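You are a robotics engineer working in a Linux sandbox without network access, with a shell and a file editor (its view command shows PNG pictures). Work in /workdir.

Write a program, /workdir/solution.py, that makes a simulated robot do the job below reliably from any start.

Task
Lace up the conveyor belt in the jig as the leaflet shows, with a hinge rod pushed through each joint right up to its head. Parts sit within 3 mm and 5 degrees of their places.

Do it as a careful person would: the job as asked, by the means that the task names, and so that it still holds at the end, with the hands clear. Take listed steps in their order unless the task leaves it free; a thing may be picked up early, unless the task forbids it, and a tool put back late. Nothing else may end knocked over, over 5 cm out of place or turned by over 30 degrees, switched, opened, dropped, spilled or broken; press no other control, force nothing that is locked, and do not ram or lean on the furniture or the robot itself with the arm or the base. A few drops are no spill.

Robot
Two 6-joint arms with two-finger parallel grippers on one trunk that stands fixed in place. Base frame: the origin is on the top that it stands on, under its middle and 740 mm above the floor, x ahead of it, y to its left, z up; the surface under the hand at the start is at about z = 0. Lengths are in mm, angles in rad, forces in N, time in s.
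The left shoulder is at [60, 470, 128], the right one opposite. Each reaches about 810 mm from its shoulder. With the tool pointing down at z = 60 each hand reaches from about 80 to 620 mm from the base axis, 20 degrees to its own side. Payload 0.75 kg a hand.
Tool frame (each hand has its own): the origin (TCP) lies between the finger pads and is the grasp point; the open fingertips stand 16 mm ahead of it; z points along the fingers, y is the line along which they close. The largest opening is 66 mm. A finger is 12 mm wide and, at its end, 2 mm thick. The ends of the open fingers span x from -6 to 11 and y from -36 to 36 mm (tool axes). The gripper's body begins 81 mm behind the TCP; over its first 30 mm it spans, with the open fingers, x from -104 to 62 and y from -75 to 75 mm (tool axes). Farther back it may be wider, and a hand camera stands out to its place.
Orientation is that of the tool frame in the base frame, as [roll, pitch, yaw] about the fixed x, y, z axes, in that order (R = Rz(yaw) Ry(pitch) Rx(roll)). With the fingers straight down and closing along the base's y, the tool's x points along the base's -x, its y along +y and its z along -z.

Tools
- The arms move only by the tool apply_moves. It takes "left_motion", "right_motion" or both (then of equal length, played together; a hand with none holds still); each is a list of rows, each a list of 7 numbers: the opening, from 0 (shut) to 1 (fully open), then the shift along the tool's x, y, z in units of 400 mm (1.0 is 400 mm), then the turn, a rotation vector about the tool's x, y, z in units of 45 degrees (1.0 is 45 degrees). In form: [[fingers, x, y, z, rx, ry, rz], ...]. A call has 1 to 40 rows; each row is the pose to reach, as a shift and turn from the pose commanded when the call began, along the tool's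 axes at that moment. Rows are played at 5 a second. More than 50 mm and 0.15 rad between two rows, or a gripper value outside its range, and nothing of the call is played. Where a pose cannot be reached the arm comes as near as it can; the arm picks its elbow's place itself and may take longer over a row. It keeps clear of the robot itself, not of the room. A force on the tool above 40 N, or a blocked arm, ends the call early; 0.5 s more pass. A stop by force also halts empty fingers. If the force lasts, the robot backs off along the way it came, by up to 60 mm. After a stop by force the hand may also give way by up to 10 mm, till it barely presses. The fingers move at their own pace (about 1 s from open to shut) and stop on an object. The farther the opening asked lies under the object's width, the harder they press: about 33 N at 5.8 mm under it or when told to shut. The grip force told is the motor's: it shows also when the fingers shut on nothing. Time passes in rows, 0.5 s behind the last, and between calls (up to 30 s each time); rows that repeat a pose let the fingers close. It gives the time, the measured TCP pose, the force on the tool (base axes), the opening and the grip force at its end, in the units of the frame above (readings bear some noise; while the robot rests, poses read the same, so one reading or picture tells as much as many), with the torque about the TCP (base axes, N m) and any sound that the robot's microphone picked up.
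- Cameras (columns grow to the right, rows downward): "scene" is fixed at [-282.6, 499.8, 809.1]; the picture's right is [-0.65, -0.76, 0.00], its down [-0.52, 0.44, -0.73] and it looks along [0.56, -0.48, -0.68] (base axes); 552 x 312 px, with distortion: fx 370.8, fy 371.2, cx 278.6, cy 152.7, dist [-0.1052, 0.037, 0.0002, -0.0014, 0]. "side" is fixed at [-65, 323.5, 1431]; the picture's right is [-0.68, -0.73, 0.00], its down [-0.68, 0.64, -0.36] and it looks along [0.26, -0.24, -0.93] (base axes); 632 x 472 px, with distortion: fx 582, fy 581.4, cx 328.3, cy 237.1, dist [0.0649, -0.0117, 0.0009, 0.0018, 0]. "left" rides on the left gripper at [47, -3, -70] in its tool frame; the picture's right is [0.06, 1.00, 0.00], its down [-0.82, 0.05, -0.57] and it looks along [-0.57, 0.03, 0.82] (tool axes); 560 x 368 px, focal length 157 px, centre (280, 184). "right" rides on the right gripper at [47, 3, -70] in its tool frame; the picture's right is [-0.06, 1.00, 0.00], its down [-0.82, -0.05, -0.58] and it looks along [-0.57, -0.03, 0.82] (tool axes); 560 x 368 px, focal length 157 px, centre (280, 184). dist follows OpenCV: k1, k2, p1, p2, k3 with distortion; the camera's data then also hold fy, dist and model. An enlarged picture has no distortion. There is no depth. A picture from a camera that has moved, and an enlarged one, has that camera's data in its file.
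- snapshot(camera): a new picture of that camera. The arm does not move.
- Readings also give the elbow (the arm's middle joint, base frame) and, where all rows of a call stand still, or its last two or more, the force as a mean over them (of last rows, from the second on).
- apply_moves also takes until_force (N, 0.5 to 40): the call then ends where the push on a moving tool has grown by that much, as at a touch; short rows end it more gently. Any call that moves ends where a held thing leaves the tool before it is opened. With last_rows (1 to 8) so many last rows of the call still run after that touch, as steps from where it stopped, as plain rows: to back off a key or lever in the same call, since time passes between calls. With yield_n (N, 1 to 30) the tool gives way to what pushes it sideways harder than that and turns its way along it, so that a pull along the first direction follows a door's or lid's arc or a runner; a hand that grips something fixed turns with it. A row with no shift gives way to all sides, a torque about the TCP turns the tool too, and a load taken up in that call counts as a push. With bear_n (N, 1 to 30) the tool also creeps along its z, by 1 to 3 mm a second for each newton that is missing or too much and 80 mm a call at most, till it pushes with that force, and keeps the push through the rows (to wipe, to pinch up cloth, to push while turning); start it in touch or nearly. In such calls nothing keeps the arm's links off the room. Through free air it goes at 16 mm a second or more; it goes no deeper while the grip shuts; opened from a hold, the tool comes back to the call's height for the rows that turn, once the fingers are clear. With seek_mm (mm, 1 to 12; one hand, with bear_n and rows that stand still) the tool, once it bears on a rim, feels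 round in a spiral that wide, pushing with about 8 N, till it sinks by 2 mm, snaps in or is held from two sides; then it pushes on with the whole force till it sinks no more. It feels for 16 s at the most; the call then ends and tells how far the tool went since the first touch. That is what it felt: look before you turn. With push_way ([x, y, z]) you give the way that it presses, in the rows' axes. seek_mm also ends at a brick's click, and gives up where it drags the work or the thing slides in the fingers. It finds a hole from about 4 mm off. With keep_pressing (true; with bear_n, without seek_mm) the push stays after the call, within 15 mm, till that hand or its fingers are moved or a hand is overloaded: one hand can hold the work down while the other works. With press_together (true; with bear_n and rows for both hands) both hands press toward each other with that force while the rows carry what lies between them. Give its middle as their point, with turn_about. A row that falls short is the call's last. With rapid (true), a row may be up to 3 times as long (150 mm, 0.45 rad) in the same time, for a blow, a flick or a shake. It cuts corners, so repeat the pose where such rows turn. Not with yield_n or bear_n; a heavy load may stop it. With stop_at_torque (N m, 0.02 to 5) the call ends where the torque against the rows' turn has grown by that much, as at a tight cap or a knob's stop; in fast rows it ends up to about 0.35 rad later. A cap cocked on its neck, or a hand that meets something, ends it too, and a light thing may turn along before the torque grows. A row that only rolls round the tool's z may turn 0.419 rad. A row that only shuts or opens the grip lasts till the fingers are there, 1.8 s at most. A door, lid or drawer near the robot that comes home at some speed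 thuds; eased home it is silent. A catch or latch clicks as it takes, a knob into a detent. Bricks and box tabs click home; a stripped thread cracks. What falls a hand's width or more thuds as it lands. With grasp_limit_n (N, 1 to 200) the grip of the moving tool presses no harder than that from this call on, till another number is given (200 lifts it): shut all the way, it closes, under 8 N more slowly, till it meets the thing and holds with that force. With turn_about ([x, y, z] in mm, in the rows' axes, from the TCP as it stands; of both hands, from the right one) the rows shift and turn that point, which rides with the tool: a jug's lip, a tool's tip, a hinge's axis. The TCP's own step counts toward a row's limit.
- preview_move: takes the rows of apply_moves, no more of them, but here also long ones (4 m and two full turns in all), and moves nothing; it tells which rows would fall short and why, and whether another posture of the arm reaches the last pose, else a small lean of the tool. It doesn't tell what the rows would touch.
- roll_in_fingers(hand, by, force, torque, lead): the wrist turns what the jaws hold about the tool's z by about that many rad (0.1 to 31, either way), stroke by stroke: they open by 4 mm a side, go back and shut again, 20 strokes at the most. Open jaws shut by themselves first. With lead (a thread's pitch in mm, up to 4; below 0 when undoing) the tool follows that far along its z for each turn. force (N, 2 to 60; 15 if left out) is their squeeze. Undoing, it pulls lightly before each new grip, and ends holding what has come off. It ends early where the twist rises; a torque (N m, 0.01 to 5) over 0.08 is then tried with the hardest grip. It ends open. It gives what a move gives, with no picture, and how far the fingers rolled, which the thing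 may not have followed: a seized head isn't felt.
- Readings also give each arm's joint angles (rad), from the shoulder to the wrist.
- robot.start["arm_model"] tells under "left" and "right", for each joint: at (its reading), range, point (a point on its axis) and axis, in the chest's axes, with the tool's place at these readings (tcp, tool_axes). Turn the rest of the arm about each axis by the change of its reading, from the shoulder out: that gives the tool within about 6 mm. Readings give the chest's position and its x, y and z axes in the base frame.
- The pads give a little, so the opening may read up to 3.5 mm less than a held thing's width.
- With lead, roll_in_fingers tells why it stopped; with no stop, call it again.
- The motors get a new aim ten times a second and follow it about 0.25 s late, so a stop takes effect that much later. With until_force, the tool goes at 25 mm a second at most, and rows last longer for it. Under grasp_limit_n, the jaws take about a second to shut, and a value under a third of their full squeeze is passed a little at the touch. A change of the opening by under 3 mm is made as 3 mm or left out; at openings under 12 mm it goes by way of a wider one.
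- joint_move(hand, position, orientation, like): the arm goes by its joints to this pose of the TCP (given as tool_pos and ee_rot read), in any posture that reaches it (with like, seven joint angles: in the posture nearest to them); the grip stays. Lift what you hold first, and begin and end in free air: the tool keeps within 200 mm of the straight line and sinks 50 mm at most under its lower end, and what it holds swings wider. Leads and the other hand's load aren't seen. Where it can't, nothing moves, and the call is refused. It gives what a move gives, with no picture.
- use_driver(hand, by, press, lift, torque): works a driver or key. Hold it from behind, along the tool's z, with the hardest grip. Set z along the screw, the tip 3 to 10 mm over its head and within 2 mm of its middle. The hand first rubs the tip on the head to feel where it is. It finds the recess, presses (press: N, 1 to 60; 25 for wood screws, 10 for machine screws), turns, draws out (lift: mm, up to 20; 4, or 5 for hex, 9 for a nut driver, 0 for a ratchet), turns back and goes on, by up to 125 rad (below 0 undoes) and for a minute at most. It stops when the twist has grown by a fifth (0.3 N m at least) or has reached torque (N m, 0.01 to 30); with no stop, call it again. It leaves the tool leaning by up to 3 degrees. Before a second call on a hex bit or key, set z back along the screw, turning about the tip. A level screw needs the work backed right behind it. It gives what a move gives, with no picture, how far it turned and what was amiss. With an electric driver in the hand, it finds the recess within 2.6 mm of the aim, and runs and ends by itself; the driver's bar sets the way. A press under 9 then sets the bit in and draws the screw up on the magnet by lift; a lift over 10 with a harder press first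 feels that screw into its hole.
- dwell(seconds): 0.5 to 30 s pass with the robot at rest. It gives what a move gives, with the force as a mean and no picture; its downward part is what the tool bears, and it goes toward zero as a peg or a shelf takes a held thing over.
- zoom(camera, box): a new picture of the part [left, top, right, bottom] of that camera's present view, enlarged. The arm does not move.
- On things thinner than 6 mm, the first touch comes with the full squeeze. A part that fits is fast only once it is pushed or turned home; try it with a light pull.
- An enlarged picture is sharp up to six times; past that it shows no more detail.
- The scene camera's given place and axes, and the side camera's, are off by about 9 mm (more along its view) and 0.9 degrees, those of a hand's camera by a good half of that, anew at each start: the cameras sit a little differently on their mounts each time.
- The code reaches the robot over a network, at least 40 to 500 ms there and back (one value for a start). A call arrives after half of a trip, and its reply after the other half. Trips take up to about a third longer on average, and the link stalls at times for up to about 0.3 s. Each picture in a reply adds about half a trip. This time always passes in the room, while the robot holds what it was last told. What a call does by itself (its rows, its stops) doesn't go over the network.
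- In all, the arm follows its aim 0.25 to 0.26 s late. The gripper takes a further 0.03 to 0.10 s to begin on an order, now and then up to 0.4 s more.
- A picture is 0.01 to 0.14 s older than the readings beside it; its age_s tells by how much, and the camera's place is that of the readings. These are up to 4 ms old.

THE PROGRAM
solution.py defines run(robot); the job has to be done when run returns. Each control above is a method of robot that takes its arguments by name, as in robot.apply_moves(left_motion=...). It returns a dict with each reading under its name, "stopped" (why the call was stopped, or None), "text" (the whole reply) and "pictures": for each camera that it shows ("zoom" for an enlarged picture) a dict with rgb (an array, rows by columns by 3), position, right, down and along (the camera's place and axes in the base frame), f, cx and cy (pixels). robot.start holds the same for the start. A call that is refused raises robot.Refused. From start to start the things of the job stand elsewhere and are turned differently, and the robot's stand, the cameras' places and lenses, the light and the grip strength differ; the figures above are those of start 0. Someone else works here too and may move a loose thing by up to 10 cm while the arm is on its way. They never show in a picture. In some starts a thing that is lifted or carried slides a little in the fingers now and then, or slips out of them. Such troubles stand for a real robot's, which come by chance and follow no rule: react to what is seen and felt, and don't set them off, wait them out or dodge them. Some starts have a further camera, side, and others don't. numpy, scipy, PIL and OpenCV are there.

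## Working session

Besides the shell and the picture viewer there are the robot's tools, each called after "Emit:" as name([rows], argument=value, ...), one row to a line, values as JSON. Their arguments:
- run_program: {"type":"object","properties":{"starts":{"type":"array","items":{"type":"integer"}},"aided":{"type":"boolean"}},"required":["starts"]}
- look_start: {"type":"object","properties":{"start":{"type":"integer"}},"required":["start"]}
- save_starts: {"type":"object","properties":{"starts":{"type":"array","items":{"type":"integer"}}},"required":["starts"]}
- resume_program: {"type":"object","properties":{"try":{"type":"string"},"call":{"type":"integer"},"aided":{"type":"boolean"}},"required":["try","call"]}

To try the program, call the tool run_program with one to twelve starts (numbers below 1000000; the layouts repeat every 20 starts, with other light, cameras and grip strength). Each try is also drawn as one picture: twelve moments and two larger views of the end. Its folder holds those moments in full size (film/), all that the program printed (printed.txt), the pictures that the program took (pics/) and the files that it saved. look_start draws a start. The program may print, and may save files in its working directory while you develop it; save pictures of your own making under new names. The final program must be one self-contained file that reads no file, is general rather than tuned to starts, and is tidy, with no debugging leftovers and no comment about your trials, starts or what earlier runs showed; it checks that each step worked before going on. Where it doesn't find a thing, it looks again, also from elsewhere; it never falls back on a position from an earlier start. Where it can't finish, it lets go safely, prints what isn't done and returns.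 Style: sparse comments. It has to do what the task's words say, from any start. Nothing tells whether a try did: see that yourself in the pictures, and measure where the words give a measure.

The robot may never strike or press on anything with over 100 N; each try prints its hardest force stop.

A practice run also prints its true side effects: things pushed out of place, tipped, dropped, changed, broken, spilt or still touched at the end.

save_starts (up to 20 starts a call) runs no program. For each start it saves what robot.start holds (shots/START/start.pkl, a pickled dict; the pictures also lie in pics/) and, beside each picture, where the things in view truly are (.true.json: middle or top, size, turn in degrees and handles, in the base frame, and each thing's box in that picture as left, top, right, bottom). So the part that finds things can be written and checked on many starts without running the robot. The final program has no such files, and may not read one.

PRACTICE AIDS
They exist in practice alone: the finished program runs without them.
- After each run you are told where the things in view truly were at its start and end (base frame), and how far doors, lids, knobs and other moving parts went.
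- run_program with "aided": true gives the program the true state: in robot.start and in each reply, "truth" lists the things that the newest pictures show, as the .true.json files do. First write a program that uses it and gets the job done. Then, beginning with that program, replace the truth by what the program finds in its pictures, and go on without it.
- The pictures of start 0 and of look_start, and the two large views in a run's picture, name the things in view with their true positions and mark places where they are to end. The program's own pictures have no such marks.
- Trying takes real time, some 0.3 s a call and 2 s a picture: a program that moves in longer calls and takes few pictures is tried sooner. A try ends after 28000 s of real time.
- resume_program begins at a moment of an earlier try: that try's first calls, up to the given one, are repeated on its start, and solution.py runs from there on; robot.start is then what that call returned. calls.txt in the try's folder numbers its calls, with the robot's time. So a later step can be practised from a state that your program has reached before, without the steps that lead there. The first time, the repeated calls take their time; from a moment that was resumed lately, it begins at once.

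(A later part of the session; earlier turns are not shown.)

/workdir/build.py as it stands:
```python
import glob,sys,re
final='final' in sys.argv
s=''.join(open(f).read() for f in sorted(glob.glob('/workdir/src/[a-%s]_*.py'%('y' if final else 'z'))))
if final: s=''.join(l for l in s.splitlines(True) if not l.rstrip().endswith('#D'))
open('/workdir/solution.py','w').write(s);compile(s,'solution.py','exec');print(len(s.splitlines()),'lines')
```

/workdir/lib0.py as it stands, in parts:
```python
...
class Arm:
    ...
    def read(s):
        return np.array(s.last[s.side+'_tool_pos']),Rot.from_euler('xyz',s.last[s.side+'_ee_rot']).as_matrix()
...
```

View /tmp/m.png

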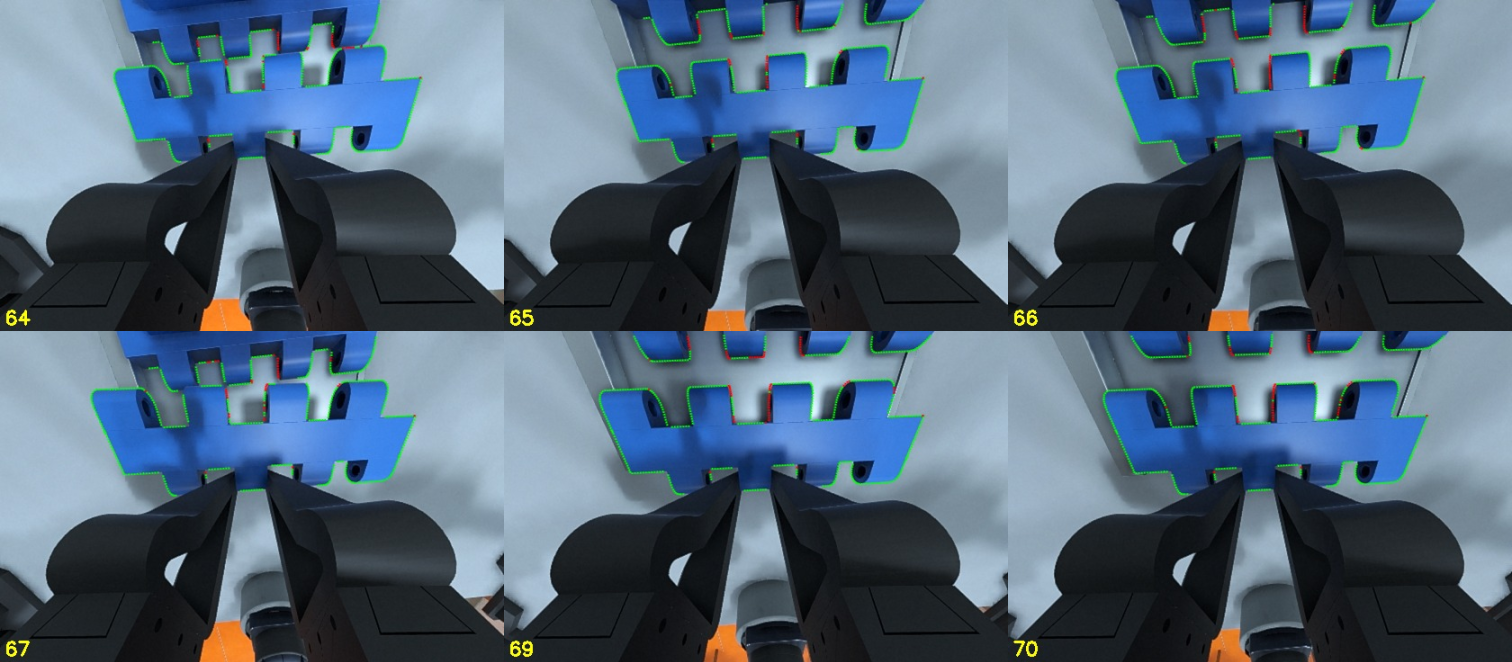

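```bash
cd /workdir && python build.py final && grep -n "say(\|shown(\|#D\|LOG\|SHOTS\|FITS\|MARKS\|REPLIES\|traceback\|open(\|pickle" solution.py; awk 'length>120' solution.py; wc -l solution.py; cp solution.py final_v5.py; python -c "import ast,sys; ast.parse(open('solution.py').read())"; sed -n 1,430p solution.py
```

```text
1590 lines
1590 solution.py
"""Laces a modular conveyor belt in its jig, guided by the two hand cameras.

Lengths are in mm. A module's frame has x across it, y along its hinges and z up from its underside.
The jig's frame is that of the clamped belt end. A rod's frame has x from its head's back to its tip.
"""
from functools import lru_cache, partial
from itertools import product
from types import SimpleNamespace

import cv2
import numpy as np
from numpy.linalg import inv, norm, solve
from scipy import ndimage
from scipy.spatial.transform import Rotation

LEAFLET = [("module", 1), ("rod", 1), ("module", 2), ("rod", 2), ("module", 3), ("module", 4), ("module", 5),
           ("rod", 3), ("rod", 4), ("rod", 5)]
FLIGHT_SLOTS = (1, 4)

PITCH, HALF_LENGTH, THICK, KNUCKLE = 38.0, 75.5, 16.0, 18.0
PLATE_Z, RACK_Z = 28.0, 25.0
ROD_LENGTH, HEAD, ROD_GRIP_AT = 155.0, 5.0, 15.5
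FINGER_X, FINGER_Z, OPEN = 2.9, 16.0, 66.0
SIDES = {"left": 1, "right": -1}


# ---------------------------------------------------------------- geometry

def pose(p=(0, 0, 0), r=(0, 0, 0)):
    T = np.eye(4)
    T[:3, :3] = cv2.Rodrigues(np.array(r, float))[0]
    T[:3, 3] = p
    return T


def step(x):
    return pose(x[:3], x[3:])


def twist(T):
    return np.r_[T[:3, 3], Rotation.from_matrix(T[:3, :3]).as_rotvec()]


def shift(x=0.0, y=0.0, z=0.0):
    T = np.eye(4)
    T[:3, 3] = x, y, z
    return T


def turn(axis, angle):
    i, j = (axis + 1) % 3, (axis + 2) % 3
    T = np.eye(4)
    T[i, i] = T[j, j] = np.cos(angle)
    T[j, i] = np.sin(angle)
    T[i, j] = -T[j, i]
    return T


def flat(x, y, z, yaw):
    return shift(x, y, z) @ turn(2, yaw)


def yaw_of(T):
    return np.arctan2(T[1, 0], T[0, 0])


def heading_of(T):
    return np.arctan2(-T[0, 1], T[1, 1])


def wrap(angle):
    return (angle + np.pi) % (2 * np.pi) - np.pi


def apply(T, points):
    return np.asarray(points, float) @ T[:3, :3].T + T[:3, 3]


def spread(*groups):
    """Covariance from standard deviations: three of position, three of rotation."""
    return np.diag(np.concatenate([np.broadcast_to(g, 3) for g in groups]) ** 2.0)


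def fingers_at(x, y, z, heading, lean=0.0):
    """Tool pose with the fingertips' middle at x, y, z. The camera trails the heading; lean tips the wrist back."""
    return flat(x, y, z, heading) @ turn(1, np.pi - lean) @ shift(-FINGER_X, 0, -FINGER_Z)


def forward(q, side):
    return (shift(60, 470 * SIDES[side], 128) @ turn(2, q[0]) @ turn(1, q[1]) @ shift(59.55, 0, 300)
            @ turn(1, q[2] - np.pi / 2) @ shift(300) @ turn(0, q[3]) @ turn(1, q[4]) @ turn(0, q[5])
            @ shift(199.7) @ turn(1, np.pi / 2))


def wrist_of(T, side):
    return T[:3, 3] - 199.7 * T[:3, 2] - [60, 470 * SIDES[side], 128]


def joints(T, side):
    w, upper, bend = wrist_of(T, side), np.hypot(59.55, 300), np.arctan2(59.55, 300)
    elbow = np.arccos(np.clip((w @ w - upper ** 2 - 300 ** 2) / (600 * upper), -1, 1))
    swing = np.arctan2(w[1], w[0])
    shoulder = np.arctan2(norm(w[:2]), w[2]) - np.arctan2(300 * np.sin(elbow), upper + 300 * np.cos(elbow)) - bend
    W = (turn(2, swing) @ turn(1, shoulder + elbow + bend - np.pi / 2)).T @ T @ turn(1, -np.pi / 2)
    return np.array([swing, shoulder, elbow + bend, np.arctan2(W[1, 0], -W[2, 0]),
                     np.arccos(np.clip(W[0, 0], -1, 1)), np.arctan2(W[0, 1], W[0, 2])])


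# ---------------------------------------------------------------- shapes, as lists of convex parts

def box(xs, ys, zs):
    return np.array([[x, y, z] for x in xs for y in ys for z in zs], float)


def lattice(*spans, gap=13.0):
    return box(*(np.linspace(a, b, int((b - a) / gap + 1.99)) for a, b in spans))


def module_parts():
    arc = np.linspace(-np.pi / 2, np.pi / 2, 9)
    profile = np.vstack([np.c_[PITCH / 2 + 8 * np.cos(arc), 8 + 8 * np.sin(arc)], [[9, THICK], [9, 0]]])
    knuckle = np.array([[x, y, z] for y in (-KNUCKLE / 2, KNUCKLE / 2) for x, z in profile])
    knuckles = [(knuckle + [0, 66.5 - PITCH * k, 0]) * [s, s, 1] for s in (-1, 1) for k in range(4)]
    return [box((-10.5, 10.5), (-HALF_LENGTH, HALF_LENGTH), (0, THICK))] + knuckles


def barrel(*rings):
    around = np.linspace(0, 2 * np.pi, 16, endpoint=False)
    return np.array([[x, r * np.cos(a), r * np.sin(a)] for x, r in rings for a in around])


def finger_parts(width):
    blade = [[7.8, -.2, 16], [7.8, 2.1, 16], [-1.9, -.2, 16], [-1.9, 2.1, 16], [12.2, 11, -5], [14, 20, -22],
             [-24, 6, -45], [-24, 30, -45]]
    base = [[15, 14, -26], [15, 150, -26], [-24, 6, -45], [-30, 8, -85], [-30, 150, -85]]
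    rail = box((11, 12), (-75, 75), (-85, -72))
    return [(np.array(part) + [0, width / 2, 0]) * [1, s, 1] for part in (blade, base) for s in (1, -1)] + [rail]


@lru_cache
def hand_points(opening, gap=10.0):
    z = np.arange(16, -75, -gap)

    def along(values):
        return np.interp(-z, (-16, 5, 22, 45, 74), values)

    fingers = [np.c_[along(x), s * (opening / 2 + along(y)), z] for s in (1, -1)
               for x in ((-2, -10, -16, -24, -28), (8, 12, 14, 18, 28)) for y in ((0, 0, 3, 6, 6), (2, 11, 20, 30, 42))]
    return np.vstack(fingers + [PALM])


def post_gap(points, middle, stack):
    """Least distance from points to a stack of upright cylinders, each given by its radius and top."""
    radius, top = np.transpose(stack)
    out, above = norm(points[:, :2] - middle, axis=1)[:, None] - radius, points[:, 2:] - top
    return np.min(np.hypot(np.maximum(out, 0), np.maximum(above, 0)) + np.minimum(np.maximum(out, above), 0))


def box_gap(points, low, high):
    """Least distance from points to a box; below zero inside it."""
    gap = np.maximum(low - points, points - high)
    return np.min(norm(np.maximum(gap, 0), axis=1) + np.minimum(gap.max(1), 0))


def body_gap(points):
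    """Least distance from points to the robot's mast and to the arms' feet."""
    return min(post_gap(points, (0, 0), ((58, 33), (30, 102), (12, 999))),
               *(post_gap(points, (60, 470 * s), ((107, 85), (72, 102), (30, 999))) for s in (1, -1)))


PALM = np.vstack([lattice((-25, 25), (-75, 75), (-81, -81)), lattice((-104, -40), (-23, 23), (-111, -81), gap=16),
                  lattice((38, 62), (-23, 23), (-81, -62), gap=20), box((-35, 35), (-35, 35), (-200, -130))])
FIN = np.vstack([box((-2.5, 2.5), (-57.5, 57.5), (15, 50)), box((-1, 1), (-57.5, 57.5), (52,))])
CLAMP = box((0, 52), (-72, 72), (15.5, 21))
FENCE = [box((x, x + 58), (76.5, 88.5), (-6, 15)) for x in range(-237, 50, 58)]
PLATE = [box((x, x + 58), (-82, 80), (-6, 1.5)) for x in range(-237, 50, 58)]
VERGE = box((-27, 27), (-82, -HALF_LENGTH), (0,))  # the bright strip of plate beside a module, easily taken for a rod
SHAPES = {"flat": module_parts(), "flight": module_parts() + [FIN], "end": module_parts()[:5],
          "rod": [barrel((0, 4.3), (0.7, 5), (HEAD, 5)), barrel((HEAD, 3), (ROD_LENGTH - 7, 3), (ROD_LENGTH, 1))]}
SLAB = lattice((-27, 27), (-HALF_LENGTH, HALF_LENGTH), (0, THICK), gap=16)
HULLS = {"flat": [SLAB], "flight": [SLAB, lattice((-2.5, 2.5), (-57.5, 57.5), (52, 52))], "end": [SLAB],
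         "rod": [lattice((0, ROD_LENGTH), (-4, 4), (-4, 4))]}
HALF_TURN = turn(2, np.pi)
END_FOR_END = shift(ROD_LENGTH) @ HALF_TURN
BORE = flat(-PITCH / 2, -HALF_LENGTH, THICK / 2, np.pi / 2)  # the mouth of a module's free hinge, with x along it


# ---------------------------------------------------------------- pictures

BLUE = 0.42


class View:
    """One hand picture. Poses named M are those of a thing in the camera's frame."""

    def __init__(self, picture, scale=1.0):
        rgb = picture["rgb"].astype(np.float32)
        self.size = rgb.shape[:2]
        self.f = np.array([picture["f"], picture.get("fy") or picture["f"]])
        self.centre = np.array([picture["cx"], picture["cy"]]) - 0.5
        self.scale = scale
        self.light = rgb.mean(2)
        red, blue = rgb[..., 0] + 10, rgb[..., 2] + 10
        hue = np.log(blue / red)
        grey = hue[(abs(hue - 0.05) < 0.3) & (self.light > 70)]
        cast = np.float32(np.median(grey) if grey.size > 500 else 0.08)
        self.blue, self.tint = hue - cast, blue - red * np.exp(cast)
        self.white = self.light * np.exp(-1.5 * np.clip(self.blue, -0.15, 0.5))
        self.hidden = self.blank()

    def blank(self):
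        return np.zeros(self.size, np.uint8)

    def pixels(self, points):
        return points[..., :2] / np.maximum(points[..., 2:], 2) * self.f + self.centre

    def paint(self, M, parts, mask=None):
        mask = self.blank() if mask is None else mask
        for part in parts:
            points = apply(M, part)
            if points[:, 2].max() > 5:
                corners = np.round(self.pixels(points) * 16).astype(np.int32)
                cv2.fillConvexPoly(mask, cv2.convexHull(corners), 1, shift=4)
        return mask

    def inside(self, uv, border=4):
        return np.all((uv > border) & (uv < np.array(self.size[::-1]) - 1 - border), axis=-1)

    def ground(self, M, middle, half, cell, z):
        """Pixels of a square grid on a level plane; M is the base frame in the camera's."""
        y, x = np.mgrid[-half:half + 1, -half:half + 1] * cell
        points = apply(M, np.dstack([x + middle[0], y + middle[1], np.full(x.shape, z)]))
        return np.where(points[..., 2:] > 5, self.pixels(points), -10)

    def rod_along(self, M):
        """The head and the tip of a rod that lies along the x axis of M, or None. Both ends have to show."""
        x, y = np.mgrid[-130:131, -9:9.1:0.5]
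        for _ in range(3):
            where = self.pixels(apply(M, np.dstack([x, y, 0 * x])))
            patch = np.log(ndimage.uniform_filter1d(sample(self.white, where), 3, axis=0) + 10)
            patch -= np.maximum(patch[:, :4].mean(1), patch[:, -4:].mean(1))[:, None]
            mass = np.maximum(patch - 0.03, 0)[70:-70] + 1e-6
            slope, offset = np.polyfit(x[70:-70, 0], (mass * y[0]).sum(1) / mass.sum(1), 1, w=mass.sum(1) ** 0.5)
            M = M @ flat(0, offset, 0, slope)
        total = np.cumsum(np.clip(patch[:, 15:22].mean(1) / 0.1, 0, 1) - 0.5)
        _, first, last = max((total[i + n] - total[i], i + 1, i + n + 1)
                             for n in range(135, 181) for i in range(260 - n))
        shown = sample(1 - self.hidden.astype(np.float32), where, cv2.BORDER_CONSTANT)[:, 18] > 0.5
        if first < 8 or last > 252 or not (shown[first - 5:first + 12].all() and shown[last - 12:last + 5].all()):
            return None
        bulk = np.maximum(patch, 0).sum(1)
        heads = [bulk[i - 3:i + 4].max() / max(patch[j - 3:j + 4, 15:22].mean(), 0.05)
                 for i, j in ((first + 3, first + 11), (last - 3, last - 11))]
        if max(heads) < 1.2 * min(heads):
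            return None
        ends = apply(M, [[first - 130.5, 0, 0], [last - 130.5, 0, 0]])
        return ends if heads[0] > heads[1] else ends[::-1]

    def outline(self, M, parts, blocked):
        """Points on the visible silhouette: in the thing's frame, with their outward normals in the picture."""
        points, normals, weights, gap = [np.zeros((0, 3))], [np.zeros((0, 2))], [np.zeros(0)], 3 * self.scale
        for part in parts:
            seen = apply(M, part)
            if seen[:, 2].min() < 5:
                continue
            uv = self.pixels(seen)
            a = cv2.convexHull(uv.astype(np.float32), returnPoints=False)[:, 0]
            b = np.roll(a, -1)
            length = norm(uv[b] - uv[a], axis=1) + 1e-9
            count = np.minimum(length / gap + 1, 120).astype(int)
            k = np.repeat(np.arange(len(a)), count)
            t = ((np.arange(len(k)) - (np.cumsum(count) - count)[k] + 0.5) / count[k])[:, None]
            points.append(part[a[k]] * (1 - t) + part[b[k]] * t)
            normals.append((uv[b] - uv[a])[k, ::-1] * [1, -1] / length[k, None])
            weights.append(np.minimum(length / count / gap, 1)[k])
        points, normals, weights = (np.concatenate(v) for v in (points, normals, weights))
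        uv, along = self.pixels(apply(M, points)), normals[:, ::-1] * [1, -1]
        keep = self.inside(uv) & (weights > 0.1)
        own = self.paint(M, parts) | blocked
        for mask, offset in ((blocked, -2 * normals), (own, 2 * normals), (own, 2.5 * normals + 1.5 * along),
                             (own, 2.5 * normals - 1.5 * along)):
            u, v = np.round(np.where(keep[:, None], uv + offset, 0)).astype(int).T
            keep &= mask[v, u] == 0
        return points[keep], normals[keep], weights[keep]

    def mouth(self, M):
        """Where a dark hole lies in the blue face through the origin of M, as y and z; or None."""
        y, z = np.mgrid[-72:73, -72:73] / 4
        where = self.pixels(apply(M, np.dstack([0 * y, y, z])))
        shown = sample(1 - self.hidden.astype(np.float32), where, cv2.BORDER_CONSTANT)
        radius, shade = np.hypot(y, z)[42:-42, 42:-42], np.log(sample(self.light, where) + 10)

        def mean(image, low, high):
            kernel = ((radius >= low) & (radius < high)).astype(np.float32)
            total, count = (cv2.matchTemplate(v, kernel, cv2.TM_CCORR) for v in (image * shown, shown))
            return np.where(count > 0.5 * kernel.sum(), total / (count + 1e-6), np.nan)

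        in_blue = mean(sample(self.blue, where), 3.8, 7) > BLUE
        depth = np.nan_to_num(mean(shade, 3.8, 6.5) - mean(shade, 0, 3.5)) * in_blue
        i, j = np.unravel_index(depth.argmax(), depth.shape)
        return (y[i + 30, 0], z[0, j + 30]) if depth.max() > 0.5 else None

    def threaded(self, M):
        """Whether a rod enters the bore at M: the mouth is filled, and nothing white lies on the belt beyond it."""
        x, y = np.mgrid[4:20, -12:13]
        where = self.pixels(apply(M, np.dstack([x, y, 0 * x + THICK / 2])))
        white = sample(((self.blue < 0.1) & (self.light > 35) & (self.hidden == 0)).astype(np.float32), where)
        mouth = self.mouth(M)
        return white.mean() < 0.08 and (mouth is None or norm(mouth) > 4)

    def head(self, M):
        """How far a rod's ivory head stands off the blue face at the bore M, and how far aside; or None."""
        x, y = np.mgrid[-24:8:0.25, -14:14.1:0.25]
        blue = sample(self.blue, self.pixels(apply(M, np.dstack([x, y, 0 * x]))))
        ivory, _, (j, i), _ = cv2.minMaxLoc(cv2.blur(blue, (32, 14))[48:, 32:-32])
        ground, profile = min(np.median(blue[:40]), 0.03), np.median(blue[:, j + 24:j + 41], axis=1)
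        back = np.argmax(np.cumsum(profile[:i + 48] - 0.6 * ivory - 0.4 * ground))
        front = i + 48 + np.argmax(profile[i + 48:] > 0.1)
        eye, aside = inv(M)[:3, 3], y[0, j + 32]
        gap = (front - back) / 4 - HEAD + 9.3 * eye[0] / eye[2]
        return (gap, aside) if ivory < ground - 0.03 and gap > -2.2 and abs(aside) < 5.7 else None

    def edges(self, uv, normals, reach, colour):
        """How far along each normal the thing's edge lies; NaN where none is found."""
        t = np.arange(-reach - 3, reach + 3.01, 0.5)
        where = uv[:, None] + normals[:, None] * t[:, None]
        if colour == "blue":
            signal, blue = sample(self.tint, where), sample(self.blue, where)
            valid = (blue[:, :-12] > BLUE) & (blue[:, 12:] < BLUE) | (blue[:, 3:-9] > BLUE) & (blue[:, 9:-3] < BLUE)
        elif colour == "white":
            signal = sample(self.white, where)
            valid = (signal[:, 3:-9] > 70) & (signal[:, 3:-9] > 1.06 * signal[:, 9:-3])
        else:
            signal = -sample(self.light, where)
            valid = (signal[:, :-12] > -90) & (signal[:, 12:] < 1.5 * signal[:, :-12])
        slope = -ndimage.gaussian_filter1d(signal, 1.4, axis=1, order=1)
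        left, mid, right = slope[:, 5:-7], slope[:, 6:-6], slope[:, 7:-5]
        valid &= (mid >= left) & (mid >= right) & (mid > 1)
        best = np.argmax(valid * np.sqrt(abs(mid)) / (1 + (t[6:-6] / reach) ** 2), axis=1)
        left, mid, right, valid = (v[np.arange(len(uv)), best] for v in (left, mid, right, valid))
        fine = 0.25 * (right - left) / np.maximum(2 * mid - left - right, 1e-6)
        return np.where(valid, t[6 + best] + fine, np.nan)


def sample(image, where, border=cv2.BORDER_REPLICATE):
    where = where.astype(np.float32)
    return cv2.remap(image, where[..., 0], where[..., 1], cv2.INTER_LINEAR, borderMode=border)


class Fit:
    """Moves a pose M so that its outline meets the picture's edges, held back by a prior M0 with covariance S."""

    def __init__(self, view, outline, colour, M0, S, start=None, reaches=(6, 4, 3, 2)):
        self.M, self.share, self.count = M0 if start is None else start, 0.0, 0.0
        self.points, self.good = np.zeros((0, 3)), np.zeros(0, bool)
        prior = np.zeros((7, 7))
        prior[:6, :6], prior[6, 6] = inv(S), (0.8 if colour == "white" else 0.25) ** -2
        swell = 0.0
        for reach in reaches:
            points, normals, weights = outline(self.M)
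            if weights.sum() < 8:
                self.share = 0.0
                return
            uv = view.pixels(apply(self.M, points))
            offsets = view.edges(uv, normals, np.ceil(reach * np.sqrt(view.scale)), colour)
            found = np.isfinite(offsets)
            targets = uv + normals * np.nan_to_num(offsets)[:, None]
            for tolerance in (reach / 3, reach / 4, reach / 5):
                seen = apply(self.M, points)
                error = ((targets - view.pixels(seen)) * normals).sum(1) - swell
                pull = normals * view.f / seen[:, 2:]
                pull = np.c_[pull, -(pull * seen[:, :2]).sum(1) / seen[:, 2]] @ self.M[:3, :3]
                J = np.c_[pull, np.cross(points, pull), np.ones(len(pull))]
                w = found * weights / (1 + (error / tolerance) ** 2 / view.scale) / (0.25 * view.scale)
                A, g = J.T @ (J * w[:, None]), J.T @ (w * error)
                d = solve(A + prior, g + prior @ np.r_[twist(inv(self.M) @ M0), -swell])
                self.M, swell = self.M @ step(d[:6]), swell + d[6]
                g, error = g - A @ d, error - J @ d
        good = found & (abs(error) < 0.8 * np.sqrt(view.scale))
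        shadow = (sample(view.light, uv[None] - 2 * normals)[0] < 35) & ~good & (colour == "blue")
        self.count = weights[good].sum()
        self.share = self.count / (weights.sum() - 0.7 * weights[shadow].sum())
        coupling = A[:6, 6] / (A[6, 6] + prior[6, 6])
        self.A = A[:6, :6] - np.outer(coupling, A[6, :6])
        self.g = g[:6] - coupling * (g[6] - prior[6, 6] * swell)
        change = twist(inv(M0) @ self.M)
        self.surprise = np.sqrt(change @ solve(S, change))
        self.points, self.good = points, good


def finger_edges(view, M, width):
    """The fingers' silhouette edges in the tool's frame, like View.outline."""
    points, normals = [], []
    for s in (1, -1):
        for a, b, count, sign in (([8.2, 3, 14], [11.9, 10.5, -4], 14, -1), ([5.4, -.14, 16], [0, -.14, 16], 6, 1),
                                  ([-2.8, .1, 13.6], [-22.9, 5.75, -42], 24, 1)):
            line = (np.linspace(a, b, count) + [0, width / 2, 0]) * [1, s, 1]
            along = np.gradient(view.pixels(apply(M, line)), axis=0) * s * sign
            points.append(line)
            normals.append(along[:, ::-1] * [-1, 1] / norm(along, axis=1)[:, None])
    points, normals = np.vstack(points), np.vstack(normals)
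    keep = view.inside(view.pixels(apply(M, points)))
    return points[keep], normals[keep], np.ones(keep.sum())


def camera_mount(view, side, width):
    """The camera's pose in the tool's frame, from where it sees the open fingers."""
    nominal = np.eye(4)
    nominal[:3, :3] = Rotation.from_euler("xyz", [-35.12, 0, 90 - 3.44 * SIDES[side]], degrees=True).as_matrix()
    nominal[:3, 3] = 47.15, -2.8 * SIDES[side], -70.05
    M0 = inv(nominal)
    points, normals, _ = finger_edges(view, M0, width)
    grid = np.mgrid[-13:13.1:1.3, -13:13.1:1.3, -27.5:27.6:2.5].reshape(3, -1).T
    uv = view.pixels(apply(M0, points) + grid[:, None])
    shade, across = np.log(view.light + 20), normals * 2 * view.scale
    contrast = np.minimum(sample(shade, uv + across) - sample(shade, uv - across), 0.5).sum(1)
    start = shift(*grid[contrast.argmax()]) @ M0
    fit = Fit(view, lambda M: finger_edges(view, M, width), "dark", start, spread(5, 0.008), reaches=(5, 4, 3, 2))
    return inv(fit.M), fit.share


# ---------------------------------------------------------------- the map

LYING = {"blue": spread((40, 40, 0.3), (0.003, 0.003, 0.2)), "white": spread((30, 30, 0.3), (0.001, 0.004, 0.1))}
FALLEN = {"blue": spread(8, 0.12), "white": spread((15, 15, 10), (0.001, 0.1, 0.1))}
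JOINT_OFFSET = np.array([.025, .04, .04, .06, .06, .05])
JOINT_DRIFT = np.array([.005, .009, .009, .010, .010, .010])


def ridges(white, cell):
```

Emit:
run_program(starts=[186,187,188,189,190,191,192,193,194,195,196,197])

```text
start 186: the program ran to its end; ended at 593 s after 358 calls; force stops 0; side effects: none; picture: runs/062_start186/film.png
truly, at the start (base frame, mm): flight module middle [432.0, 466.0, 26.0], turned 121.0 degrees; hinge rod middle [281.0, -268.0, 25.0], turned 20.0 degrees; flat belt module middle [240.0, 263.0, 8.0], turned -89.0 degrees; hinge rod middle [315.0, -255.0, 25.0], turned -160.0 degrees; flat belt module middle [93.0, 167.0, 8.0], turned -95.0 degrees; hinge rod middle [348.0, -243.0, 25.0], turned -160.0 degrees; flight module middle [351.0, 224.0, 26.0], turned 107.0 degrees; hinge rod middle [381.0, -231.0, 25.0], turned -160.0 degrees; flat belt module middle [360.0, -76.0, 8.0], turned 173.0 degrees; hinge rod middle [414.0, -219.0, 25.0], turned -160.0 degrees; rod rack middle [347.0, -244.0, 13.0], turned -70.0 degrees; probe chart middle [634.0, -805.0, 133.0], turned -90.0 degrees
truly, at the end (base frame, mm): flight module middle [417.0, 56.0, 54.0], turned 90.0 degrees; hinge rod middle [285.0, 53.0, 35.0], turned 0.0 degrees; flat belt module middle [342.0, 56.0, 36.0], turned -90.0 degrees; hinge rod middle [323.0, 53.0, 35.0], turned 180.0 degrees; flat belt module middle [380.0, 56.0, 36.0], turned -90.0 degrees; hinge rod middle [361.0, 53.0, 35.0], turned 180.0 degrees; flight module middle [304.0, 56.0, 54.0], turned 90.0 degrees; hinge rod middle [399.0, 53.0, 35.0], turned 180.0 degrees; flat belt module middle [266.0, 56.0, 36.0], turned 89.0 degrees; hinge rod middle [436.0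, 52.0, 36.0], turned 180.0 degrees; rod rack middle [345.0, -245.0, 13.0], turned -70.0 degrees
The belt is laced.

start 187: the program ran to its end; ended at 773 s after 381 calls; force stops 0; side effects: none; picture: runs/062_start187/film.png
truly, at the start (base frame, mm): flight module middle [241.0, 410.0, 26.0], turned 130.0 degrees; hinge rod middle [197.0, -331.0, 25.0], turned -14.0 degrees; flat belt module middle [125.0, 100.0, 8.0], turned 29.0 degrees; hinge rod middle [232.0, -340.0, 25.0], turned 166.0 degrees; flat belt module middle [303.0, 224.0, 8.0], turned -73.0 degrees; hinge rod middle [266.0, -348.0, 25.0], turned 166.0 degrees; flight module middle [550.0, 275.0, 26.0], turned -115.0 degrees; hinge rod middle [300.0, -357.0, 25.0], turned 166.0 degrees; flat belt module middle [398.0, 175.0, 8.0], turned 90.0 degrees; hinge rod middle [334.0, -365.0, 25.0], turned 166.0 degrees; rod rack middle [265.0, -349.0, 13.0], turned -104.0 degrees
truly, at the end (base frame, mm): flight module middle [417.0, 6.0, 54.0], turned -90.0 degrees; hinge rod middle [283.0, 3.0, 35.0], turned 0.0 degrees; flat belt module middle [341.0, 6.0, 36.0], turned 89.0 degrees; hinge rod middle [322.0, 3.0, 35.0], turned 180.0 degrees; flat belt module middle [380.0, 6.0, 36.0], turned -90.0 degrees; hinge rod middle [360.0, 3.0, 35.0], turned 180.0 degrees; flight module middle [303.0, 6.0, 54.0], turned 89.0 degrees; hinge rod middle [398.0, 3.0, 35.0], turned 180.0 degrees; flat belt module middle [264.0, 6.0, 36.0], turned 89.0 degrees; hinge rod middle [436.0, 2.0, 36.0], turned 180.0 degrees; rod rack middle [263.0, -349.0, 13.0], turned -104.0 degrees
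Setback: the part is no longer where it was
Setback: the right arm was stopped
The belt is laced.

start 188: the program ran to its end; ended at 612 s after 377 calls; force stops 0; side effects: none; picture: runs/062_start188/film.png
truly, at the start (base frame, mm): flight module middle [91.0, 248.0, 26.0], turned 4.0 degrees; hinge rod middle [213.0, -327.0, 25.0], turned 15.0 degrees; flat belt module middle [103.0, 88.0, 8.0], turned -104.0 degrees; hinge rod middle [248.0, -318.0, 25.0], turned -165.0 degrees; flat belt module middle [315.0, 148.0, 8.0], turned 91.0 degrees; hinge rod middle [282.0, -309.0, 25.0], turned -165.0 degrees; flight module middle [449.0, 216.0, 26.0], turned 130.0 degrees; hinge rod middle [316.0, -300.0, 25.0], turned -165.0 degrees; flat belt module middle [310.0, 356.0, 8.0], turned -103.0 degrees; hinge rod middle [350.0, -291.0, 25.0], turned -165.0 degrees; rod rack middle [282.0, -310.0, 13.0], turned -75.0 degrees; leaflet middle [571.0, -104.0, 133.0], turned -95.0 degrees
truly, at the end (base frame, mm): flight module middle [367.0, -44.0, 54.0], turned -91.0 degrees; hinge rod middle [233.0, -47.0, 35.0], turned -1.0 degrees; flat belt module middle [214.0, -44.0, 36.0], turned 89.0 degrees; hinge rod middle [271.0, -47.0, 35.0], turned 179.0 degrees; flat belt module middle [329.0, -44.0, 36.0], turned 89.0 degrees; hinge rod middle [309.0, -47.0, 35.0], turned 179.0 degrees; flight module middle [252.0, -44.0, 54.0], turned 89.0 degrees; hinge rod middle [348.0, -47.0, 35.0], turned 179.0 degrees; flat belt module middle [290.0, -44.0, 36.0], turned 89.0 degrees; hinge rod middle [386.0, -48.0, 36.0], turned 180.0 degrees; rod rack middle [278.0, -311.0, 13.0], turned -75.0 degrees; family tray lid middle [305.0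, 745.0, 14.0], turned 0.0 degrees; leaflet middle [571.0, -104.0, 133.0], turned -95.0 degrees
The belt is laced.

start 189: the program ran to its end; ended at 632 s after 394 calls; force stops 0; side effects: none; picture: runs/062_start189/film.png
truly, at the start (base frame, mm): flight module middle [272.0, 400.0, 26.0], turned 144.0 degrees; hinge rod middle [153.0, -338.0, 25.0], turned 26.0 degrees; flat belt module middle [99.0, 128.0, 8.0], turned -158.0 degrees; hinge rod middle [185.0, -322.0, 25.0], turned -154.0 degrees; flat belt module middle [237.0, 179.0, 8.0], turned -94.0 degrees; hinge rod middle [217.0, -306.0, 25.0], turned -154.0 degrees; flight module middle [548.0, 154.0, 26.0], turned 55.0 degrees; hinge rod middle [248.0, -290.0, 25.0], turned -154.0 degrees; flat belt module middle [370.0, 174.0, 8.0], turned -107.0 degrees; hinge rod middle [279.0, -275.0, 25.0], turned -154.0 degrees; rod rack middle [216.0, -307.0, 13.0], turned -64.0 degrees; leaflet middle [571.0, -173.0, 133.0], turned -96.0 degrees; family tray lid middle [305.0, 745.0, 14.0], turned 0.0 degrees
truly, at the end (base frame, mm): flight module middle [368.0, -44.0, 54.0], turned -90.0 degrees; hinge rod middle [235.0, -47.0, 35.0], turned 0.0 degrees; flat belt module middle [330.0, -44.0, 36.0], turned -90.0 degrees; hinge rod middle [273.0, -47.0, 35.0], turned 180.0 degrees; flat belt module middle [292.0, -44.0, 36.0], turned -90.0 degrees; hinge rod middle [311.0, -47.0, 35.0], turned 180.0 degrees; flight module middle [255.0, -44.0, 54.0], turned 90.0 degrees; hinge rod middle [349.0, -47.0, 35.0], turned -180.0 degrees; flat belt module middle [217.0, -44.0, 36.0], turned -90.0 degrees; hinge rod middle [386.0, -48.0, 36.0], turned 180.0 degrees; rod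 rack middle [214.0, -307.0, 13.0], turned -64.0 degrees; leaflet middle [571.0, -173.0, 133.0], turned -96.0 degrees; family tray lid middle [305.0, 745.0, 14.0], turned 0.0 degrees
Setback: the part slipped out of the hand
The belt is laced.

start 190: the program ran to its end; ended at 615 s after 365 calls; force stops 0; side effects: none; picture: runs/062_start190/film.png
truly, at the start (base frame, mm): flight module middle [347.0, 328.0, 26.0], turned 20.0 degrees; hinge rod middle [247.0, -470.0, 25.0], turned 18.0 degrees; flat belt module middle [38.0, 119.0, 8.0], turned -158.0 degrees; hinge rod middle [282.0, -459.0, 25.0], turned -162.0 degrees; flat belt module middle [181.0, 142.0, 8.0], turned -92.0 degrees; hinge rod middle [315.0, -448.0, 25.0], turned -162.0 degrees; flight module middle [341.0, 180.0, 26.0], turned -89.0 degrees; hinge rod middle [348.0, -438.0, 25.0], turned -162.0 degrees; flat belt module middle [260.0, 157.0, 8.0], turned -91.0 degrees; hinge rod middle [382.0, -427.0, 25.0], turned -162.0 degrees; rod rack middle [315.0, -449.0, 13.0], turned -72.0 degrees; leaflet middle [489.0, -75.0, 133.0], turned -90.0 degrees
truly, at the end (base frame, mm): flight module middle [268.0, -44.0, 54.0], turned 90.0 degrees; hinge rod middle [286.0, -48.0, 36.0], turned 0.0 degrees; flat belt module middle [230.0, -44.0, 36.0], turned -90.0 degrees; hinge rod middle [248.0, -48.0, 35.0], turned -180.0 degrees; flat belt module middle [193.0, -44.0, 36.0], turned -90.0 degrees; hinge rod middle [211.0, -47.0, 35.0], turned -180.0 degrees; flight module middle [154.0, -44.0, 54.0], turned -90.0 degrees; hinge rod middle [173.0, -47.0, 35.0], turned 180.0 degrees; flat belt module middle [117.0, -44.0, 36.0], turned -90.0 degrees;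 hinge rod middle [136.0, -47.0, 35.0], turned 180.0 degrees; rod rack middle [317.0, -448.0, 13.0], turned -72.0 degrees; leaflet middle [489.0, -75.0, 133.0], turned -90.0 degrees; family tray lid middle [205.0, 745.0, 14.0], turned 0.0 degrees
The belt is laced.

start 191: the program ran to its end; ended at 720 s after 377 calls; force stops 0; side effects: none; picture: runs/062_start191/film.png
truly, at the start (base frame, mm): flight module middle [237.0, 354.0, 26.0], turned 158.0 degrees; hinge rod middle [169.0, -266.0, 25.0], turned -9.0 degrees; flat belt module middle [72.0, 180.0, 8.0], turned 179.0 degrees; hinge rod middle [205.0, -271.0, 25.0], turned 171.0 degrees; flat belt module middle [195.0, 193.0, 8.0], turned -93.0 degrees; hinge rod middle [240.0, -277.0, 25.0], turned 171.0 degrees; flight module middle [450.0, 230.0, 26.0], turned -47.0 degrees; hinge rod middle [275.0, -282.0, 25.0], turned 171.0 degrees; flat belt module middle [318.0, 165.0, 8.0], turned -86.0 degrees; hinge rod middle [309.0, -288.0, 25.0], turned 171.0 degrees; rod rack middle [239.0, -277.0, 13.0], turned -99.0 degrees; leaflet middle [519.0, -102.0, 133.0], turned -93.0 degrees
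truly, at the end (base frame, mm): flight module middle [318.0, -44.0, 54.0], turned -90.0 degrees; hinge rod middle [185.0, -47.0, 35.0], turned 0.0 degrees; flat belt module middle [166.0, -44.0, 36.0], turned 90.0 degrees; hinge rod middle [223.0, -47.0, 35.0], turned -180.0 degrees; flat belt module middle [242.0, -44.0, 36.0], turned 90.0 degrees; hinge rod middle [261.0, -47.0, 35.0], turned -180.0 degrees; flight module middle [204.0, -44.0, 54.0], turned 90.0 degrees; hinge rod middle [299.0, -47.0, 35.0], turned -180.0 degrees; flat belt module middle [280.0, -44.0, 36.0], turned -90.0 degrees; hinge rod middle [336.0, -48.0, 36.0], turned 180.0 degrees; rod rack middle [237.0, -277.0, 13.0], turned -100.0 degrees; leaflet middle [519.0, -102.0, 133.0], turned -93.0 degrees; family tray lid middle [255.0, 745.0, 14.0], turned 0.0 degrees
Setback: the part is no longer where it was
The belt is laced.

start 192: the program ran to its end; ended at 781 s after 379 calls; force stops 0; side effects: none; picture: runs/062_start192/film.png
truly, at the start (base frame, mm): flight module middle [238.0, 381.0, 26.0], turned -41.0 degrees; hinge rod middle [247.0, -441.0, 25.0], turned -6.0 degrees; flat belt module middle [25.0, 192.0, 8.0], turned -157.0 degrees; hinge rod middle [284.0, -445.0, 25.0], turned 174.0 degrees; flat belt module middle [257.0, 185.0, 8.0], turned -96.0 degrees; hinge rod middle [318.0, -449.0, 25.0], turned 174.0 degrees; flight module middle [559.0, 216.0, 26.0], turned 142.0 degrees; hinge rod middle [353.0, -453.0, 25.0], turned 174.0 degrees; flat belt module middle [387.0, 183.0, 8.0], turned -83.0 degrees; hinge rod middle [388.0, -457.0, 25.0], turned 174.0 degrees; rod rack middle [318.0, -449.0, 13.0], turned -96.0 degrees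; leaflet middle [573.0, -137.0, 133.0], turned -94.0 degrees
truly, at the end (base frame, mm): flight module middle [367.0, -44.0, 54.0], turned 90.0 degrees; hinge rod middle [273.0, -47.0, 35.0], turned -1.0 degrees; flat belt module middle [292.0, -44.0, 36.0], turned -91.0 degrees; hinge rod middle [235.0, -47.0, 35.0], turned 179.0 degrees; flat belt module middle [329.0, -44.0, 36.0], turned -91.0 degrees; hinge rod middle [311.0, -47.0, 35.0], turned 179.0 degrees; flight module middle [254.0, -44.0, 54.0], turned -91.0 degrees; hinge rod middle [348.0, -47.0, 35.0], turned 179.0 degrees; flat belt module middle [217.0, -44.0, 36.0], turned -91.0 degrees; hinge rod middle [386.0, -48.0, 36.0], turned -180.0 degrees; rod rack middle [315.0, -449.0, 13.0], turned -97.0 degrees; leaflet middle [573.0, -137.0, 133.0], turned -94.0 degrees; family tray lid middle [305.0, 745.0, 14.0], turned 0.0 degrees
The belt is laced.

start 193: the program ran to its end; ended at 553 s after 352 calls; force stops 0; side effects: none; picture: runs/062_start193/film.png
truly, at the start (base frame, mm): flight module middle [527.0, 392.0, 26.0], turned -81.0 degrees; hinge rod middle [198.0, -225.0, 25.0], turned -14.0 degrees; flat belt module middle [86.0, 219.0, 8.0], turned 151.0 degrees; hinge rod middle [233.0, -234.0, 25.0], turned 166.0 degrees; flat belt module middle [271.0, 241.0, 8.0], turned -88.0 degrees; hinge rod middle [267.0, -243.0, 25.0], turned 166.0 degrees; flight module middle [300.0, 418.0, 26.0], turned 73.0 degrees; hinge rod middle [301.0, -252.0, 25.0], turned 166.0 degrees; flat belt module middle [394.0, 190.0, 8.0], turned 92.0 degrees; hinge rod middle [335.0, -260.0, 25.0], turned 166.0 degrees; rod rack middle [267.0, -243.0, 13.0], turned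 -104.0 degrees
truly, at the end (base frame, mm): flight module middle [304.0, 6.0, 54.0], turned -90.0 degrees; hinge rod middle [285.0, 3.0, 35.0], turned 0.0 degrees; flat belt module middle [380.0, 6.0, 36.0], turned 90.0 degrees; hinge rod middle [323.0, 3.0, 35.0], turned 180.0 degrees; flat belt module middle [343.0, 6.0, 36.0], turned -90.0 degrees; hinge rod middle [361.0, 3.0, 35.0], turned 180.0 degrees; flight module middle [418.0, 6.0, 54.0], turned -90.0 degrees; hinge rod middle [398.0, 3.0, 35.0], turned 180.0 degrees; flat belt module middle [266.0, 6.0, 36.0], turned 90.0 degrees; hinge rod middle [436.0, 2.0, 36.0], turned -180.0 degrees; rod rack middle [266.0, -244.0, 13.0], turned -104.0 degrees
The belt is laced.

start 194: the program ran to its end; ended at 690 s after 379 calls; force stops 0; side effects: none; picture: runs/062_start194/film.png
truly, at the start (base frame, mm): flight module middle [241.0, 364.0, 26.0], turned 21.0 degrees; hinge rod middle [228.0, -395.0, 25.0], turned -31.0 degrees; flat belt module middle [135.0, 183.0, 8.0], turned -89.0 degrees; hinge rod middle [259.0, -413.0, 25.0], turned 149.0 degrees; flat belt module middle [220.0, 181.0, 8.0], turned -93.0 degrees; hinge rod middle [289.0, -431.0, 25.0], turned 149.0 degrees; flight module middle [498.0, 263.0, 26.0], turned 131.0 degrees; hinge rod middle [319.0, -449.0, 25.0], turned 149.0 degrees; flat belt module middle [319.0, 115.0, 8.0], turned -95.0 degrees; hinge rod middle [349.0, -467.0, 25.0], turned 149.0 degrees; rod rack middle [288.0, -431.0, 13.0], turned -121.0 degrees; family tray lid middle [305.0, 745.0, 14.0], turned 0.0 degrees
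truly, at the end (base frame, mm): flight module middle [367.0, -44.0, 54.0], turned -91.0 degrees; hinge rod middle [235.0, -47.0, 35.0], turned -1.0 degrees; flat belt module middle [329.0, -44.0, 36.0], turned -91.0 degrees; hinge rod middle [272.0, -47.0, 35.0], turned 179.0 degrees; flat belt module middle [291.0, -44.0, 36.0], turned -91.0 degrees; hinge rod middle [309.0, -47.0, 35.0], turned 179.0 degrees; flight module middle [253.0, -44.0, 54.0], turned 89.0 degrees; hinge rod middle [347.0, -47.0, 35.0], turned 179.0 degrees; flat belt module middle [216.0, -44.0, 36.0], turned -91.0 degrees; hinge rod middle [386.0, -48.0, 36.0], turned 180.0 degrees; rod rack middle [284.0, -429.0, 13.0], turned -122.0 degrees; family tray lid middle [305.0, 745.0, 14.0], turned 0.0 degrees
Setback: the part is no longer where it was
Setback: the part is no longer where it was
The belt is laced.

start 195: the program ran to its end; ended at 596 s after 375 calls; force stops 0; side effects: none; picture: runs/062_start195/film.png
truly, at the start (base frame, mm): flight module middle [276.0, 372.0, 26.0], turned 175.0 degrees; hinge rod middle [288.0, -291.0, 25.0], turned -35.0 degrees; flat belt module middle [118.0, 113.0, 8.0], turned -5.0 degrees; hinge rod middle [318.0, -312.0, 25.0], turned 145.0 degrees; flat belt module middle [267.0, 138.0, 8.0], turned -84.0 degrees; hinge rod middle [347.0, -332.0, 25.0], turned 145.0 degrees; flight module middle [408.0, 346.0, 26.0], turned 94.0 degrees; hinge rod middle [375.0, -352.0, 25.0], turned 145.0 degrees; flat belt module middle [351.0, 152.0, 8.0], turned -92.0 degrees; hinge rod middle [404.0, -373.0, 25.0], turned 145.0 degrees; rod rack middle [346.0, -332.0, 13.0], turned -125.0 degrees; family tray lid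 middle [305.0, 745.0, 14.0], turned 0.0 degrees
truly, at the end (base frame, mm): flight module middle [368.0, -44.0, 54.0], turned -90.0 degrees; hinge rod middle [311.0, -47.0, 35.0], turned 0.0 degrees; flat belt module middle [330.0, -44.0, 36.0], turned 90.0 degrees; hinge rod middle [273.0, -47.0, 35.0], turned 179.0 degrees; flat belt module middle [292.0, -44.0, 36.0], turned -91.0 degrees; hinge rod middle [235.0, -47.0, 35.0], turned 179.0 degrees; flight module middle [254.0, -44.0, 54.0], turned 89.0 degrees; hinge rod middle [386.0, -48.0, 36.0], turned -180.0 degrees; flat belt module middle [217.0, -44.0, 36.0], turned -91.0 degrees; hinge rod middle [349.0, -47.0, 35.0], turned 180.0 degrees; rod rack middle [345.0, -332.0, 13.0], turned -125.0 degrees; family tray lid middle [305.0, 745.0, 14.0], turned 0.0 degrees
The belt is laced.

start 196: the program ran to its end; ended at 737 s after 392 calls; force stops 0; side effects: none; picture: runs/062_start196/film.png
truly, at the start (base frame, mm): flight module middle [295.0, 365.0, 26.0], turned 80.0 degrees; hinge rod middle [208.0, -402.0, 25.0], turned 28.0 degrees; flat belt module middle [115.0, 175.0, 8.0], turned 36.0 degrees; hinge rod middle [240.0, -384.0, 25.0], turned -152.0 degrees; flat belt module middle [269.0, 173.0, 8.0], turned -88.0 degrees; hinge rod middle [271.0, -368.0, 25.0], turned -152.0 degrees; flight module middle [493.0, 259.0, 26.0], turned 134.0 degrees; hinge rod middle [302.0, -351.0, 25.0], turned -152.0 degrees; flat belt module middle [363.0, 118.0, 8.0], turned -94.0 degrees; hinge rod middle [333.0, -335.0, 25.0], turned -152.0 degrees; rod rack middle [271.0, -369.0, 13.0], turned -62.0 degrees; leaflet middle [582.0, -89.0, 133.0], turned -90.0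 degrees
truly, at the end (base frame, mm): flight module middle [367.0, -44.0, 54.0], turned -91.0 degrees; hinge rod middle [235.0, -47.0, 35.0], turned -1.0 degrees; flat belt module middle [329.0, -44.0, 36.0], turned 89.0 degrees; hinge rod middle [272.0, -47.0, 35.0], turned 179.0 degrees; flat belt module middle [291.0, -44.0, 36.0], turned -91.0 degrees; hinge rod middle [310.0, -48.0, 35.0], turned 179.0 degrees; flight module middle [254.0, -44.0, 54.0], turned 89.0 degrees; hinge rod middle [347.0, -47.0, 35.0], turned 179.0 degrees; flat belt module middle [216.0, -44.0, 36.0], turned -91.0 degrees; hinge rod middle [386.0, -48.0, 36.0], turned 180.0 degrees; rod rack middle [267.0, -370.0, 13.0], turned -63.0 degrees; family tray lid middle [305.0, 745.0, 14.0], turned 0.0 degrees; leaflet middle [582.0, -89.0, 133.0], turned -90.0 degrees
Setback: the part is no longer where it was
The belt is laced.

start 197: the program ran to its end; ended at 615 s after 363 calls; force stops 0; side effects: none; picture: runs/062_start197/film.png
truly, at the start (base frame, mm): flight module middle [208.0, 374.0, 26.0], turned -161.0 degrees; hinge rod middle [308.0, -260.0, 25.0], turned 8.0 degrees; flat belt module middle [98.0, 131.0, 8.0], turned 159.0 degrees; hinge rod middle [344.0, -255.0, 25.0], turned -172.0 degrees; flat belt module middle [288.0, 228.0, 8.0], turned -62.0 degrees; hinge rod middle [379.0, -250.0, 25.0], turned -172.0 degrees; flight module middle [614.0, 245.0, 26.0], turned -2.0 degrees; hinge rod middle [413.0, -245.0, 25.0], turned -172.0 degrees; flat belt module middle [398.0, 160.0, 8.0], turned -89.0 degrees; hinge rod middle [448.0, -240.0, 25.0], turned -172.0 degrees; rod rack middle [378.0, -251.0, 13.0], turned -82.0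 degrees
truly, at the end (base frame, mm): flight module middle [417.0, 6.0, 54.0], turned 89.0 degrees; hinge rod middle [360.0, 3.0, 35.0], turned -1.0 degrees; flat belt module middle [342.0, 6.0, 36.0], turned -91.0 degrees; hinge rod middle [323.0, 3.0, 35.0], turned 179.0 degrees; flat belt module middle [379.0, 6.0, 36.0], turned -91.0 degrees; hinge rod middle [285.0, 3.0, 35.0], turned 179.0 degrees; flight module middle [304.0, 6.0, 54.0], turned 89.0 degrees; hinge rod middle [398.0, 3.0, 35.0], turned 179.0 degrees; flat belt module middle [267.0, 5.0, 36.0], turned -91.0 degrees; hinge rod middle [436.0, 2.0, 36.0], turned 180.0 degrees; rod rack middle [373.0, -252.0, 13.0], turned -82.0 degrees
The belt is laced.
```

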